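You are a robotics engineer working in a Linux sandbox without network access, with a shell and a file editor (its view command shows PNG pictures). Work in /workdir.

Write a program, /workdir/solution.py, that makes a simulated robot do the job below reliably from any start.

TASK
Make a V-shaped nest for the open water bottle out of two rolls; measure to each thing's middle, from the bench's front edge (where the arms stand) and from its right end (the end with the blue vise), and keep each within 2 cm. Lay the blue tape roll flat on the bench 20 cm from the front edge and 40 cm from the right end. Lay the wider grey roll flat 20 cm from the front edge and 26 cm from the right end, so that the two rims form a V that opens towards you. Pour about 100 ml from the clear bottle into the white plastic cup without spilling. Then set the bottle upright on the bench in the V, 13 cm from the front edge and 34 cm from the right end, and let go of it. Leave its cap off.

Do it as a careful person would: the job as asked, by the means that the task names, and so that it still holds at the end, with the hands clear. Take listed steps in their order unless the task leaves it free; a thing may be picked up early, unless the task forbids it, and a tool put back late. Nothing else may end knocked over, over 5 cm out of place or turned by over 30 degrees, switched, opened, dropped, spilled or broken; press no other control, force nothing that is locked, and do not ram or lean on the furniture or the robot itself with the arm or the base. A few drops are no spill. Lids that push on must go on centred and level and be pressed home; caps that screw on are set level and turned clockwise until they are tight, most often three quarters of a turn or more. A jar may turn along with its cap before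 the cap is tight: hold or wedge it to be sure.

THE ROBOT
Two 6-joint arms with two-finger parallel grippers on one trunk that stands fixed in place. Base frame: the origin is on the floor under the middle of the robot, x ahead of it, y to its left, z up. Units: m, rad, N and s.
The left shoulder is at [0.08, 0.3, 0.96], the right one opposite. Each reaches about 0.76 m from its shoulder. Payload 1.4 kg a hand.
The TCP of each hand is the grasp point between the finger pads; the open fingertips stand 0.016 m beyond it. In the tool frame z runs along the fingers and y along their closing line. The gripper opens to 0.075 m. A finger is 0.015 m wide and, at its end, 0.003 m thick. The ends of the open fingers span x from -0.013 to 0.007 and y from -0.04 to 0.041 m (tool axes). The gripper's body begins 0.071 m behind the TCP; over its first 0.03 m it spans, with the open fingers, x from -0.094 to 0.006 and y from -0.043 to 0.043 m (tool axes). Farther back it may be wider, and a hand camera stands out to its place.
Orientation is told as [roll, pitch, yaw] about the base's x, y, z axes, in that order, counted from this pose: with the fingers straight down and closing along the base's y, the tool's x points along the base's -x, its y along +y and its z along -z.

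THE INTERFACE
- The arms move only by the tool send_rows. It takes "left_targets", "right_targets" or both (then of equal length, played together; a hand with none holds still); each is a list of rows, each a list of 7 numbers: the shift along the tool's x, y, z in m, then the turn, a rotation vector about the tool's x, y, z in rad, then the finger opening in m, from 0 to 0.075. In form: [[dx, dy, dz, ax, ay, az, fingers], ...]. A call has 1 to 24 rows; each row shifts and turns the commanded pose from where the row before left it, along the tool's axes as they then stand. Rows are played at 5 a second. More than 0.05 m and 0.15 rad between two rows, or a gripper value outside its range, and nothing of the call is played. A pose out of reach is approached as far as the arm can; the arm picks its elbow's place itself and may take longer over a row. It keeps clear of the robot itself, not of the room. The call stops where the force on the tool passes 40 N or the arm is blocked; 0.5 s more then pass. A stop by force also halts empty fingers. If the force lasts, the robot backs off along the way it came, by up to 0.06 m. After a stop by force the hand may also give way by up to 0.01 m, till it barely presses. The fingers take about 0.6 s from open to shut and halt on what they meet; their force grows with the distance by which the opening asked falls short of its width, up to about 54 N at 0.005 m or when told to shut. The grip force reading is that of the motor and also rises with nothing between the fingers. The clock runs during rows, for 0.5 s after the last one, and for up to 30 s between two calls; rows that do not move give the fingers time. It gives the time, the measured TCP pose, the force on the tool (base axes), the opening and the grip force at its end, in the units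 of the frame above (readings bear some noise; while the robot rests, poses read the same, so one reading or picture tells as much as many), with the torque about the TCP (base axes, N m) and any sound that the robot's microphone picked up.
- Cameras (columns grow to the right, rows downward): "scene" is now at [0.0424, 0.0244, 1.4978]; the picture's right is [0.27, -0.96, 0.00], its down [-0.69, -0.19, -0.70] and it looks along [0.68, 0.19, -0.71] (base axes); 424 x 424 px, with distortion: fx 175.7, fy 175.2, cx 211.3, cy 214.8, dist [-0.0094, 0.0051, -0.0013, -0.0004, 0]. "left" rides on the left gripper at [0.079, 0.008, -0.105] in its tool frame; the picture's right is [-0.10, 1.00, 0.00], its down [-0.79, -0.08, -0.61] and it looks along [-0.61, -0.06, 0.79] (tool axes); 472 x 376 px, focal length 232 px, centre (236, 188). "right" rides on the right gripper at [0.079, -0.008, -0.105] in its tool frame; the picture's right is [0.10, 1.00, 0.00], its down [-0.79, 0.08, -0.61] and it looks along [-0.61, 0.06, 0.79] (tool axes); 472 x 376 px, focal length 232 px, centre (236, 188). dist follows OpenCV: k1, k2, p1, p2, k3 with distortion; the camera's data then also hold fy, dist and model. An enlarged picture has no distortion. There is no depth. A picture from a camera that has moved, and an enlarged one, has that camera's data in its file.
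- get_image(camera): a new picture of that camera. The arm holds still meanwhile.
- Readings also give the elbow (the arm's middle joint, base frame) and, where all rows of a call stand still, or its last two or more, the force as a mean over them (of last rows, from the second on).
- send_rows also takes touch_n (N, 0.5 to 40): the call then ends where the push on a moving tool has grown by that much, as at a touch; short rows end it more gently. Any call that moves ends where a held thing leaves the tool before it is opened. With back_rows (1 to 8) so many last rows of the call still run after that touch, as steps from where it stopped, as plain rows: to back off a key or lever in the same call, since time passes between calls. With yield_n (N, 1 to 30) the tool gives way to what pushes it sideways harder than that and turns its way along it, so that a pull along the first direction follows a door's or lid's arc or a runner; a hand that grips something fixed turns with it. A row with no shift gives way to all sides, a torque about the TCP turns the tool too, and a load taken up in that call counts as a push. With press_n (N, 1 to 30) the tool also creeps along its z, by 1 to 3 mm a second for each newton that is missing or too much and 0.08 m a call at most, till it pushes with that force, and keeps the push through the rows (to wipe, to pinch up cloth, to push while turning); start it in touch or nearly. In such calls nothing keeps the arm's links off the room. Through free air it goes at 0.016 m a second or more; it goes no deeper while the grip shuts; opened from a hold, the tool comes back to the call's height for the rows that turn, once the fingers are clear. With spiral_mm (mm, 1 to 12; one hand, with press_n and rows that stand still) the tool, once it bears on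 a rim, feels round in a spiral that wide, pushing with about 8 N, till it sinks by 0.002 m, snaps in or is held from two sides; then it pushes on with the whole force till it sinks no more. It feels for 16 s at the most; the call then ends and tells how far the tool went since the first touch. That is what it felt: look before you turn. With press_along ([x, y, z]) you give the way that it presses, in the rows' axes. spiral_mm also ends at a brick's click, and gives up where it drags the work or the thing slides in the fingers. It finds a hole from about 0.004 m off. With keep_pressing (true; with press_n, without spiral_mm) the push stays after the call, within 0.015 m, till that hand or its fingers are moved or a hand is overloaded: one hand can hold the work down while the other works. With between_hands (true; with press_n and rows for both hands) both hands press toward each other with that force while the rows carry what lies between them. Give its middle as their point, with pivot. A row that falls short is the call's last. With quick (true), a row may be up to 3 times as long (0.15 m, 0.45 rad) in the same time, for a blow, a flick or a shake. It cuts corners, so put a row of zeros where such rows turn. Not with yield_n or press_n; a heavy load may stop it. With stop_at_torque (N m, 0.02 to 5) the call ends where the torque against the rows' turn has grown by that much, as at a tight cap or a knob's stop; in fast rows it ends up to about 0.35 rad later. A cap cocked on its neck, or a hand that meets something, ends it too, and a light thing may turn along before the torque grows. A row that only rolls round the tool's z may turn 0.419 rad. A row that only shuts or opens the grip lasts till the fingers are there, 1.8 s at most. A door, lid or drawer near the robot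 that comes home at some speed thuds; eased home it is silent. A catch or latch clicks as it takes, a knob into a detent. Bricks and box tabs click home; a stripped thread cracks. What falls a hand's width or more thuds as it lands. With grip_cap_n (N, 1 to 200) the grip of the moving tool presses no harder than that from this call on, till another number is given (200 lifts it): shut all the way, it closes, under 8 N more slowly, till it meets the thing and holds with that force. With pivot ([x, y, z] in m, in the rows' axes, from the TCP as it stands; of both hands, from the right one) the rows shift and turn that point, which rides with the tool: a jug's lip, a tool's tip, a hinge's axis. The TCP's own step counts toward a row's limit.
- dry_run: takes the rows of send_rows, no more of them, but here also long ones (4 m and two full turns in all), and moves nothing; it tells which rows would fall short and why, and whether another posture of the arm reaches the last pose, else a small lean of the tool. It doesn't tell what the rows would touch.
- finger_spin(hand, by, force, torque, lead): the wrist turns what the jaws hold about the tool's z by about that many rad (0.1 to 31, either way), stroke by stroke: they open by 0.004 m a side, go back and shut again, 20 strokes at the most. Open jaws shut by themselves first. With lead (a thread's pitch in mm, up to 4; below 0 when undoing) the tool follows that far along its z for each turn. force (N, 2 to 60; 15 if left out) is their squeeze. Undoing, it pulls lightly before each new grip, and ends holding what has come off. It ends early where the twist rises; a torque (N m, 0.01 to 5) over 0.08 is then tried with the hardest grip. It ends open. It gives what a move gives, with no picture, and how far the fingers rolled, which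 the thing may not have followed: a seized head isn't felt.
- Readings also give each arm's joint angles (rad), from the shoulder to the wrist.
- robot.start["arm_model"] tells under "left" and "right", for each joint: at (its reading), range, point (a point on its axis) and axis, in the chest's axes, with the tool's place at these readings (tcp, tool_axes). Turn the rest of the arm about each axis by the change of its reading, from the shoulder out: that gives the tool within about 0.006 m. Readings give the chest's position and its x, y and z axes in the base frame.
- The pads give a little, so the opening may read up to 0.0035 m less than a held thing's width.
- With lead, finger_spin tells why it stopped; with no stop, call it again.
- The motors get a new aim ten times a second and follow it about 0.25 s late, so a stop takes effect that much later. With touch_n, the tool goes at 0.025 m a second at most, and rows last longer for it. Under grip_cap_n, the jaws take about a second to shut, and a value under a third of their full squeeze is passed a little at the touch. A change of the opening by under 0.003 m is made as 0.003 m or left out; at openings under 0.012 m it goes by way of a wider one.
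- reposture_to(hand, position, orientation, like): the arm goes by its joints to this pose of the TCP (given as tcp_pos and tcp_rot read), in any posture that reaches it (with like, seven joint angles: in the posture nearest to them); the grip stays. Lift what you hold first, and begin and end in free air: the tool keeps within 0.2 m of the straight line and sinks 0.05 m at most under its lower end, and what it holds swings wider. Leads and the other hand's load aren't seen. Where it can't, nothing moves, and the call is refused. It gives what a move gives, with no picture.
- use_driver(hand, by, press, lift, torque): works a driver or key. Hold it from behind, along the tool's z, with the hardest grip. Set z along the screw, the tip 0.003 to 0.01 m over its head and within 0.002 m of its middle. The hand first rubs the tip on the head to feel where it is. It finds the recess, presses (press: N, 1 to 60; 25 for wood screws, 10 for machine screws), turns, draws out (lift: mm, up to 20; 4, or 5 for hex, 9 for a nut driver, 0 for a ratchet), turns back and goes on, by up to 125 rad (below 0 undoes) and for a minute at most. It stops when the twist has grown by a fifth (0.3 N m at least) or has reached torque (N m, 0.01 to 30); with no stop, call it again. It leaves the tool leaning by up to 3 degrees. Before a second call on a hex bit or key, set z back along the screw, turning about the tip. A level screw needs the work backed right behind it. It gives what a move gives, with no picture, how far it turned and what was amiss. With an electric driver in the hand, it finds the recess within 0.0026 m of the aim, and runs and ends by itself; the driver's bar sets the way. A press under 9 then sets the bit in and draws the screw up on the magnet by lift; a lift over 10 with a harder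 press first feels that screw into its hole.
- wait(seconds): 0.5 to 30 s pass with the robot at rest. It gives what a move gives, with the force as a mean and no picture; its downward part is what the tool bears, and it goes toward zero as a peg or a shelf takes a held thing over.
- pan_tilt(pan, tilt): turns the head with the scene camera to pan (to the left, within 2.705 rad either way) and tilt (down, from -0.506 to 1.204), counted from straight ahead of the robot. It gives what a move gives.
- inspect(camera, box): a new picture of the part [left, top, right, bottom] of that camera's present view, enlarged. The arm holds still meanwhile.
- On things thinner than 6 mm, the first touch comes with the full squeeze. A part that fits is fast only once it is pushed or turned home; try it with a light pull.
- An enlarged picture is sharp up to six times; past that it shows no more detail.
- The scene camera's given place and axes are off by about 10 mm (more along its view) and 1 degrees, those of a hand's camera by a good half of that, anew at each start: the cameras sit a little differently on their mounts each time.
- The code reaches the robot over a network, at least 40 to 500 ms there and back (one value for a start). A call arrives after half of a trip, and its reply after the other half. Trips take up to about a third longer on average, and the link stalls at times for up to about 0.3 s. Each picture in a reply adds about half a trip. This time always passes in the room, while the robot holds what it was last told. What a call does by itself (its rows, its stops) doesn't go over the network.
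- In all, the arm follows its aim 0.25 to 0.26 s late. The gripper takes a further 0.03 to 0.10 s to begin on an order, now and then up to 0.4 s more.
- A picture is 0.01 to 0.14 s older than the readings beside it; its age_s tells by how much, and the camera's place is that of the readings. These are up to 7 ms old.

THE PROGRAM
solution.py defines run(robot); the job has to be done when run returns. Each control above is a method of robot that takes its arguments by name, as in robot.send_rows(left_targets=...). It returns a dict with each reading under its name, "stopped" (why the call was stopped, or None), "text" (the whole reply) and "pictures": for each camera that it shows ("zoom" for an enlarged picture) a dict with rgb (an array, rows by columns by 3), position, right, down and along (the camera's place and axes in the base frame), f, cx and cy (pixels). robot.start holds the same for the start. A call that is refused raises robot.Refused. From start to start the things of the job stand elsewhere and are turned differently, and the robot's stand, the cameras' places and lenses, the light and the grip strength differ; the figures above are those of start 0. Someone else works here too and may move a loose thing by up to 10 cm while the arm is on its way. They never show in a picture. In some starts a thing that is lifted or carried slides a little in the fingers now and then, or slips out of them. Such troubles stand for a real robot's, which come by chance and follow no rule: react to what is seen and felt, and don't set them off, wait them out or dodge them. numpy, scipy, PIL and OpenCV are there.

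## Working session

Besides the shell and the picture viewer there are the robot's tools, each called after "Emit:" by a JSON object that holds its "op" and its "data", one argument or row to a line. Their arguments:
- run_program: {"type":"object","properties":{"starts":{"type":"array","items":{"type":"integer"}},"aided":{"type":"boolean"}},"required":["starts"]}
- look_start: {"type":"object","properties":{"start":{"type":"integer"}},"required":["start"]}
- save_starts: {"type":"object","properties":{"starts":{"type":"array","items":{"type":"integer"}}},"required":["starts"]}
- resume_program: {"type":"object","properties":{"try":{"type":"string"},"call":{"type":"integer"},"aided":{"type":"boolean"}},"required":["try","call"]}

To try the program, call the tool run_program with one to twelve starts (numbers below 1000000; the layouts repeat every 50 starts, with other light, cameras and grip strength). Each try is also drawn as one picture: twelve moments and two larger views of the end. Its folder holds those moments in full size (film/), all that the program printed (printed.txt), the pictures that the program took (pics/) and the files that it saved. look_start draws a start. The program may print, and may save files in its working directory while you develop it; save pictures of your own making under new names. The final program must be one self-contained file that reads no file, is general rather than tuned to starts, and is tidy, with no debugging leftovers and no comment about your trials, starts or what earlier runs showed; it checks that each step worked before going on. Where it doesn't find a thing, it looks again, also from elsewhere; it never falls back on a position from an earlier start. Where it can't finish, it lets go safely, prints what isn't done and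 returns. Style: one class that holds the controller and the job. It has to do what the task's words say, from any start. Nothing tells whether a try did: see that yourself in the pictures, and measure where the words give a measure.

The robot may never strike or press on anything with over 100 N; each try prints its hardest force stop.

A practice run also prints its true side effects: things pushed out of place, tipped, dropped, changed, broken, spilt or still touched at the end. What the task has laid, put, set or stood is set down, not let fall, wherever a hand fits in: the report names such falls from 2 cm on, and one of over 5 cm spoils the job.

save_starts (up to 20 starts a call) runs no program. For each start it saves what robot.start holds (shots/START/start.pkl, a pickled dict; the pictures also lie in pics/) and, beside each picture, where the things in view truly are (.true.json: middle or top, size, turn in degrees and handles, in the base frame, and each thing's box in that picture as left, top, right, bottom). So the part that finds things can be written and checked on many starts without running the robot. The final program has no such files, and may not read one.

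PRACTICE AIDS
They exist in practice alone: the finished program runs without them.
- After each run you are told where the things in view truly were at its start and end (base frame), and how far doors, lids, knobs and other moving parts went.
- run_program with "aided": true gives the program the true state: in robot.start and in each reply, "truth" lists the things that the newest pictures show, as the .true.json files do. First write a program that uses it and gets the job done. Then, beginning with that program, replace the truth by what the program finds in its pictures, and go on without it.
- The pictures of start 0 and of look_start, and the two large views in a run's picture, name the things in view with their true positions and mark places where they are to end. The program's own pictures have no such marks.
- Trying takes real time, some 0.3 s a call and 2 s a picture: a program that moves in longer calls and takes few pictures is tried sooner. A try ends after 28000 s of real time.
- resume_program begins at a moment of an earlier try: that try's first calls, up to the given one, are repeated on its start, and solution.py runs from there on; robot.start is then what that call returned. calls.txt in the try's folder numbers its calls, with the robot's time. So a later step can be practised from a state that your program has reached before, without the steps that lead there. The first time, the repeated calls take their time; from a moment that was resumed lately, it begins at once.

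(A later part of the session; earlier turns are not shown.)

```bash
cd /workdir && sed -n 1160,1548p solution.py
```

```text
    def sight(self, grip, reach):
        """Tell from the hand's own camera just where the hand is against the thing before it."""
        view = self.located_view(grip.hand, 2.5)
        self.place[grip.name] = self.confirm(view, grip.name, reach)
        self.adjust([view], self.sightings_in([view]), {grip.name: 0.004},
                    [(0.7, pixels) for pixels in (9, 6, 4, 3, 2)])
        self.fault[grip.hand] = self.fault[grip.hand] + np.pad(view.play, (0, 9))

    # ------------------------------------------------------------------ handling

    def holds(self):
        """The name of the thing that a hand has shut on, if any."""
        return self.grip.name if self.grip and not self.opening[self.grip.hand] else None

    def post_watcher(self, grip, name, points, busy, steep=0.6):
        """Bring the other hand to where its camera sees the points, and find just where that is."""
        hand = OTHER[grip.hand]
        self.opening[hand], self.fault[hand] = 0.0, self.surveyed[hand]
        busy = np.vstack([self.aim[grip.hand], busy])
        commanded = busy + HOLDS[grip.name].weight * self.sag(grip.hand, busy)
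        self.travel(hand, self.station(hand, points, name, np.vstack([commanded, busy]), grip, steep))
        view = self.located_view(hand)
        view.leeway = 2 * PLAY_SPREAD
        self.adjust([view], self.sightings_in([view]), dict.fromkeys(self.check_places(view), 0.0007),
                    [(0.7, reach) for reach in (6, 5, 4, 3, 2, 1.5, 1)])
        self.fault[hand] = self.fault[hand] + np.pad(view.play, (0, 9))

    def watch_over(self, grip, place, busy):
        """Post the other hand to see the thing as it is set down at a place."""
        points = self.outline(grip.name, place, BASE[OTHER[grip.hand]] + EZ, 16)[0]
        self.post_watcher(grip, grip.name, points, np.vstack([busy, self.holding(grip, place)]))

    def pick_up(self, grip):
        """Go in stage by stage, with a look at each; shut the jaws and lift."""
        hand, name, hold, place = grip.hand, grip.name, HOLDS[grip.name], self.place[grip.name]
        self.opening[hand] = hold.opening
        self.travel(hand, self.way_in(grip, place, 0))
        self.settle(hand, 0.003)
        self.grip = grip
        self.watch()
        for stage in range(3):
            self.sight(grip, 0.006 if stage else 0.014)
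            path = self.way_in(grip, self.place[name], stage + np.linspace(0, 1, 7)[1:])
            self.creep(hand, path, 3 if stage else 6)
            self.settle(hand, *((0.002, 5) if stage < 2 else (0.004, 2)))
        if np.linalg.norm(self.lag(hand)) > 0.008:
            raise RuntimeError("something is in the fingers' way at the %s" % name)
        # The place is known better than the arm's pose, so what the sights found is the arm's fault.
        self.fault[hand] = self.fault[hand] + np.pad(place - self.place[name], (12, 1))
        self.place[name] = place
        self.set_jaws(hand, 0.0, grip_cap_n=hold.force)
        self.check_grip()
        grip.offset[2] += self.lag(hand)[2]
        self.play({hand: self.holding(grip, place, np.linspace(0, LIFT, 5))}, hold.weight)
        self.settle(hand, 0.004, 3)
        self.check_grip()

    def check_grip(self):
        """Check that the jaws stand as wide as they should, and that the hand goes where it is sent."""
        hand, name = self.grip.hand, self.grip.name
        if abs(self.reading[hand + "_gripper_width"] - HOLDS[name].width) > HOLDS[name].give:
            raise RuntimeError("the %s is not in the grip" % name)
        if np.linalg.norm(self.lag(hand)) > 0.018:
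            raise RuntimeError("the %s has slid in the grip or is caught" % name)

    def carry(self, way, short=0.0):
        """Carry the held thing along the way, up to `short` before its end; gives where it is then."""
        run = np.cumsum(np.linalg.norm(np.diff(way, axis=0, prepend=way[:1]), axis=1))
        length = max(run[-1] - short, 0.0)
        left = np.linspace(1, 0, int(length / 0.009) + 3)[1:] ** 1.3
        places = np.transpose([np.interp(length * (1 - left), run, part) for part in way.T])
        for leg in np.array_split(places, len(places) // 10 + 1):
            self.watch()
            self.creep(self.grip.hand, self.holding(self.grip, leg, LIFT))
            self.place[self.grip.name] = leg[-1]
            self.check_grip()
        return places[-1]

    def touch_down(self):
        """Go straight down till the bench bears the held thing.

        The joints' friction can feel like the bench, so the higher the hand still is above where
        it took the thing, the harder it pushes before it believes in a touch.
        """
        grip, height = self.grip, np.inf
        tcp, axes = self.pose_at(grip.hand, self.aim[grip.hand])
        for depth in np.arange(1, 7) * 0.003:
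            bottom = self.raised(tcp[:2], grip.offset[2] - depth)
            self.play({grip.hand: self.line(grip.hand, bottom, axes, 0.0015)}, 0.0)
            push = self.lag(grip.hand)[2]
            earlier, height = height, push - depth
            if earlier - height < 0.001 and push > min(0.003 + 2 * max(height, 0.0), 0.014):
                break
        grip.offset[2] += height

    def lower(self, spot):
        """Stand the held thing on the bench."""
        grip = self.grip
        self.play({grip.hand: self.holding(grip, spot, [0.012, 0.009])})
        self.settle(grip.hand, 0.0015, 4)
        self.play({grip.hand: self.holding(grip, spot, [0.006, 0.003, 0.001, 0.0])}, rest=0)
        self.touch_down()

    def put_down(self, way, within):
        """Carry the held thing to the end of the way, set it down till it is right, and let go."""
        grip, name, goal = self.grip, self.grip.name, way[-1]
        spot = self.carry(way, max(0.0, 0.008 - self.elbow_room(name, goal)))
        again = np.linalg.norm(goal - way[0]) < 0.02
        misjudged = self.misjudged.get((name, grip.hand), 0.0) if again else 0.0
        for tries_left in reversed(range(5)):
            self.lower(spot)
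            view = self.watch()
            self.place[name] = self.confirm(view, name, 0.024)
            self.measure(view, name)
            miss, lag = goal - self.place[name] + misjudged, self.lag(grip.hand)[:2]
            if np.linalg.norm(miss) < within or not tries_left:
                break
            self.play({grip.hand: self.holding(grip, spot, [0.0, 0.005, 0.01])}, HOLDS[name].weight)
            spot, self.place[name] = spot + miss + 0.3 * lag, goal
        self.let_go()

    def let_go(self):
        """Stop pressing, open the jaws and draw the hand out by its way in."""
        hand, hold = self.grip.hand, HOLDS[self.grip.name]
        self.take_over(hand)
        self.play({hand: self.aim[hand]})
        self.set_jaws(hand, hold.opening)
        tcp, axes = self.pose_at(hand, self.aim[hand])
        ahead = np.cross(axes[:, 1], EZ)
        for (back, lift), stride in zip(hold.way[1::-1], (2, 8)):
            self.creep(hand, self.line(hand, tcp - back * ahead + lift * EZ, axes, 0.009), stride)
        self.grip = None

    def break_off(self):
        """After trouble: set down what is still held, and take the hand away."""
        if self.holds():
            width = self.reading[self.grip.hand + "_gripper_width"]
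            if width > max(HOLDS[self.grip.name].width - 0.01, 0.002):
                with suppress(RuntimeError):
                    self.touch_down()
            self.halt(self.grip.hand)
        for _ in range(3):
            if self.grip:
                with suppress(RuntimeError):
                    self.let_go()
        self.grip = None

    def clear_off(self, hand):
        """Take a hand up and out of the other's way."""
        self.travel(hand, self.postures(hand, 0)[0])

    def move(self, plan, within):
        """Take a thing to the end of the plan's way, and leave it `within` so much of that."""
        grip = plan.grip
        self.watch_over(grip, plan.way[-1], plan.passes)
        self.pick_up(grip)
        self.put_down(plan.way, within)

    # ------------------------------------------------------------------ the job

    def share_out(self):
        """Settle the final places; gives the things that may stay, and the slack there is."""
        self.final, slack = self.arrange(())
        if slack < -0.001:
            self.cup_leeway += 0.02
            return self.share_out()
        stay = []
        for name in THINGS if self.poured > ENOUGH_ML else THINGS[:3]:
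            final, left = self.arrange([*stay, name])
            if name == "cup" and "tape" not in stay:
                needed = min(0.006, slack - 0.001)
            else:
                needed = min(0.001 if name in self.done else 0.004, slack / 3)
            needed -= 0.0005 * max(self.set_downs[name] - 2, 0)
            if left > needed:
                self.final = final
                stay.append(name)
        self.done = stay
        return stay, slack

    def with_way_made(self, planner, blockers):
        """The plan itself, and then plans that take something out of its way."""
        for count in range(len(blockers) + 1):
            for but in combinations(blockers, count):
                plan = planner(but)
                if plan and not but:
                    yield plan
                for blocker in but if plan else ():
                    yield from islice(self.parkings(blocker, plan), 4)

    def with_cup_placed(self, planner, *arguments):
        """What a planner would give if the cup stood in its final place."""
        now, self.place["cup"] = self.place["cup"], self.final["cup"]
        plan = planner(*arguments)
        self.place["cup"] = now
        return plan

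    def options(self, stay):
        """Plans for the task's next step, or that make way for it; the likeliest come first."""
        def bring(name):
            blockers = [other for other in ("bottle", "cup", "grey")
                        if other != name and (other == "cup" or other not in stay)]
            if name not in stay:
                yield from self.with_way_made(partial(self.plan_carry, name, self.final[name]), blockers)

        if "tape" not in stay:
            lay_tape = partial(self.plan_carry, "tape", self.final["tape"], ("bottle",))
            if not lay_tape() and self.with_cup_placed(lay_tape):
                yield from islice(bring("cup"), 4)
            yield from bring("tape")
        elif "grey" not in stay:
            yield from bring("grey")
        elif self.poured > ENOUGH_ML:
            yield from bring("bottle")
        else:
            if getattr(self.with_cup_placed(self.plan_pour), "finishes", False):
                yield from islice(bring("cup"), 4)
            yield from filter(None, [self.plan_pour()])
        yield from bring("cup")

    def rehearse(self, stay, plan):
        """The cost of a plan and of the rest of the job after it, worked out in the mind."""
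        before, stay, cost = (dict(self.place), self.poured), set(stay), 0.0
        for _ in range(8):
            name = plan.grip.name
            self.place[name] = self.final[name] if plan.finishes else plan.way[-1]
            self.poured = POUR_ML if plan.side else self.poured
            stay = stay | {name} if plan.finishes else stay - {name}
            cost += MOVE_COST + plan.cost
            plan = next(self.options(stay), None)
            if not plan:
                break
        self.place, self.poured = before
        return cost + 100 * (len(THINGS) - len(stay))

    def next_plan(self, stay):
        """The first option if it is plain sailing, else the one that makes the job easiest."""
        options = self.options(stay)
        first = next(options, None)
        if not first or first.finishes and first.cost < MOVE_COST:
            return first
        return min([first, *islice(options, 6)], key=partial(self.rehearse, stay))

    # ------------------------------------------------------------------ pouring

    def inner_wall(self, view):
        """The colour of the cup's far wall from its floor up, as green against red.

        Water shifts that a good deal, and shadows hardly at all.
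        """
        cup = self.place["cup"]
        close = self.measure(view, "cup")
        found, self.place["cup"] = self.place["cup"], cup
        if np.linalg.norm(found - cup) > 0.01:
            raise RuntimeError("the cup has moved")
        angles = np.arctan2(*(found - view.eye[:2])[::-1]) + np.linspace(-0.5, 0.5, 41)
        heights = LEVELS[:, None, None]
        wall = np.c_[np.cos(angles), np.sin(angles), 0 * angles] * (CUP_INSIDE + CUP_FLARE * heights)
        pixels = np.float32(self.project(close, self.raised(found) + wall + heights * EZ))
        return np.log(cv2.remap(close.image, pixels, None, cv2.INTER_LINEAR) + 10) @ [-1, 1, 0]

    def gauge(self, view, before):
        """The millilitres in the cup, by the line up to which its wall has changed colour, if it has."""
        change = np.median(self.inner_wall(view) - before, axis=1)
        step = -12.5 * ndimage.gaussian_filter1d(change, 5, order=1)
        level = LEVELS[step.argmax()]
        if min(step.max(), change[:step.argmax() + 1].max()) < 0.02:
            return None
        return 1e6 * np.pi * (CUP_INSIDE + CUP_FLARE * (level + CUP_FLOOR) / 2) ** 2 * (level - CUP_FLOOR)

    def tilt_to(self, plan, tilt, pace=2.5):
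        """Bring the bottle to a tilt, in degrees."""
        grip = plan.grip
        upright = self.pose_at(grip.hand, self.aim[grip.hand])[1] @ self.attitude(0.0, grip.pitch)[2]
        now = np.degrees(np.arccos(min(upright[2], 1.0)))
        tilts = np.linspace(now, tilt, int(abs(tilt - now) / pace) + 2)[1:]
        self.creep(grip.hand, self.pouring(grip, plan.side, np.radians(tilts)), 6)

    def let_run(self, view, before):
        """Wait till the water in the cup has stopped rising, or is enough."""
        for _ in range(6):
            self.reading = self.robot.wait(seconds=1.5)
            earlier, self.poured = self.poured, self.gauge(view, before) or self.poured
            if abs(self.poured - earlier) < 2 or self.poured > POUR_ML:
                break

    def fill_cup(self, plan):
        """Tilt the bottle step by step while the other hand watches the water rise in the cup."""
        hand, tilt, at_first = plan.grip.hand, FIRST_TILT, self.poured
        self.watch()
        try:
            self.tilt_to(plan, tilt)
            self.settle(hand, 0.002)
            view = self.watch()
            before = self.inner_wall(view)
            while self.poured < POUR_ML - 6 and tilt < MOST_TILT + 4:
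                if self.poured:
                    tilt += np.clip((POUR_ML - self.poured) / 40, 0.3, 1.2)
                else:
                    tilt += np.interp(tilt, (62, 76), (4.0, 1.5))
                self.tilt_to(plan, tilt)
                self.correct(hand)
                self.check_grip()
                self.let_run(view, before)
        finally:
            self.load[hand] = self.load[hand] or HOLDS["bottle"].weight
            self.tilt_to(plan, 0.0, 4.0)
        self.poured = np.median([self.gauge(view, before) or at_first for _ in range(3)])
        if self.poured < ENOUGH_ML and tilt > MOST_TILT:
            raise LookupError("the cup does not fill")

    def pour(self, plan):
        """Pour, and take the bottle on into the V if the grip allows it."""
        grip = plan.grip
        around = np.arange(12) * np.pi / 6
        level = self.raised(self.place["cup"] + 0.036 * np.c_[np.cos(around), np.sin(around)], 0.03)
        self.post_watcher(grip, "cup", level, plan.passes, 0.83)
        self.pick_up(grip)
        self.carry(plan.way)
        self.fill_cup(plan)
        self.share_out()
        way = self.way_to_nest(grip, plan.way[-1])
        if way is None:
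            way = plan.way[-1:]
        self.watch_over(grip, way[-1], self.holding(grip, way, LIFT))
        self.put_down(way, 0.005)

    # ------------------------------------------------------------------ the whole

    def step(self, plan, slack):
        """Carry out a plan, or let go after trouble. Then look at how things stand."""
        grip, went_well = plan.grip, False
        try:
            if self.airspace(grip.hand, self.aim[grip.hand], self.aim[OTHER[grip.hand]]) < 0.02:
                self.clear_off(grip.hand)
            if plan.side:
                self.pour(plan)
            else:
                self.move(plan, np.clip(slack / 2, 0.001, 0.005) if plan.finishes else 0.008)
            self.set_downs[grip.name] += plan.finishes
            judged, went_well = dict(self.place), True
        except RuntimeError as trouble:
            print("Starting over with the %s: %s." % (grip.name, trouble))
            self.mishaps.update(grip.kinds)
            judged = {name: place for name, place in self.place.items() if name != self.holds()}
            self.break_off()
            self.find([self.located_view(hand) for hand in HANDS], 0.15)
        self.look_again()
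        shift = {name: self.place[name] - place for name, place in judged.items()}
        if went_well and np.linalg.norm(shift[grip.name]) < 0.008:
            self.misjudged[grip.name, grip.hand] = -shift[grip.name]
        if np.linalg.norm(shift.get("cup", 0.0)) > 0.025:  # someone else has moved it
            self.cup_home = self.cup_home + shift["cup"]

    def report(self):
        """Print where the things stand, and what is not done."""
        print("Poured about %.0f ml." % self.poured)
        misses = {name: np.linalg.norm(self.place[name] - self.goal(name))
                  for name in GOALS if name in self.place}
        for name, miss in misses.items():
            print("The %s is %.0f mm from its mark." % (name, 1000 * miss))
        undone = ["placing the " + name for name in GOALS if misses.get(name, np.inf) > TOLERANCE]
        if not ENOUGH_ML < self.poured < MOST_ML:
            undone.append("pouring about %.0f ml" % POUR_ML)
        if self.cup_home is not None and np.linalg.norm(self.place["cup"] - self.cup_home) > CUP_LEEWAY:
            undone.append("leaving the cup near its place")
        print("Not done: %s." % ", ".join(undone) if undone else "The job is done.")

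    def work(self):
        """Do the job step by step, and tell how it ended."""
        try:
            self.survey()
            for _ in range(MOST_STEPS):
                stay, slack = self.share_out()
                if len(stay) == len(THINGS):
                    break
                plan = self.next_plan(stay)
                if not plan:
                    raise LookupError("no way was found to go on")
                self.step(plan, slack)
        except (RuntimeError, LookupError, ValueError, cv2.error, self.robot.Refused) as trouble:
            print("Giving up: %s." % trouble)
            with suppress(self.robot.Refused):
                self.break_off()
        self.report()


def run(robot):
    NestJob(robot).work()
```

```bash
cd /workdir && ls runs | tail -5; for d in runs/026*/ runs/026*/*/; do [ -f "$d/printed.txt" ] && { echo "== $d"; cat "$d/printed.txt"; }; done 2>/dev/null | cut -c1-170; cmp solution.py dev/final_v6.py && echo "solution.py is the tested build"
```

```text
026_start623214
026_start630669
026_start728132
026_start975898
027_start623214
== runs/026_start214947/
Poured about 97 ml.
The tape is 4 mm from its mark.
The grey is 10 mm from its mark.
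The bottle is 7 mm from its mark.
The job is done.
== runs/026_start229922/
Starting over with the cup: the cup is not where it was.
Starting over with the bottle: the bottle has slid in the grip or is caught.
Starting over with the grey: stopped in row 2 (right hand): the held thing left the tool; the commanded pose is now the measured one.
Poured about 111 ml.
The tape is 9 mm from its mark.
The grey is 9 mm from its mark.
The bottle is 11 mm from its mark.
The job is done.
== runs/026_start284041/
Poured about 100 ml.
The tape is 9 mm from its mark.
The grey is 8 mm from its mark.
The bottle is 10 mm from its mark.
The job is done.
== runs/026_start341774/
Starting over with the bottle: stopped in row 2 (right hand): the held thing left the tool; the commanded pose is now the measured one.
Starting over with the tape: stopped in row 5 (left hand): the held thing left the tool; the commanded pose is now the measured one.
Poured about 99 ml.
The tape is 10 mm from its mark.
The grey is 8 mm from its mark.
The bottle is 7 mm from its mark.
The job is done.
== runs/026_start379995/
Poured about 98 ml.
The tape is 9 mm from its mark.
The grey is 7 mm from its mark.
The bottle is 12 mm from its mark.
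The job is done.
== runs/026_start402005/
Poured about 98 ml.
The tape is 9 mm from its mark.
The grey is 7 mm from its mark.
The bottle is 5 mm from its mark.
The job is done.
== runs/026_start518090/
Starting over with the tape: the bottle is not where it was.
Poured about 101 ml.
The tape is 6 mm from its mark.
The grey is 9 mm from its mark.
The bottle is 9 mm from its mark.
The job is done.
== runs/026_start55794/
Starting over with the bottle: the grey is not where it was.
Poured about 101 ml.
The tape is 8 mm from its mark.
The grey is 3 mm from its mark.
The bottle is 5 mm from its mark.
The job is done.
== runs/026_start623214/
Starting over with the bottle: stopped in row 7 (left hand): the arm was blocked; the commanded pose is now the measured one.
Starting over with the bottle: stopped in row 2 (left hand): the arm was blocked; the commanded pose is now the measured one.
Starting over with the bottle: stopped in row 2 (left hand): the arm was blocked; the commanded pose is now the measured one.
Starting over with the bottle: stopped in row 3 (left hand): the arm was blocked; the commanded pose is now the measured one.
Starting over with the bottle: stopped in row 6 (left hand): the arm was blocked; the commanded pose is now the measured one.
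Starting over with the bottle: stopped in row 2 (left hand): the arm was blocked; the commanded pose is now the measured one.
Starting over with the bottle: stopped in row 7 (left hand): the arm was blocked; the commanded pose is now the measured one.
Poured about 101 ml.
The tape is 4 mm from its mark.
The grey is 8 mm from its mark.
The bottle is 4 mm from its mark.
The job is done.
== runs/026_start630669/
Poured about 110 ml.
The tape is 7 mm from its mark.
The grey is 11 mm from its mark.
The bottle is 13 mm from its mark.
The job is done.
== runs/026_start728132/
Poured about 109 ml.
The tape is 16 mm from its mark.
The grey is 11 mm from its mark.
The bottle is 4 mm from its mark.
The job is done.
== runs/026_start975898/
Starting over with the cup: the tape is not where it was.
Poured about 103 ml.
The tape is 6 mm from its mark.
The grey is 8 mm from its mark.
The bottle is 10 mm from its mark.
The job is done.
solution.py is the tested build
```

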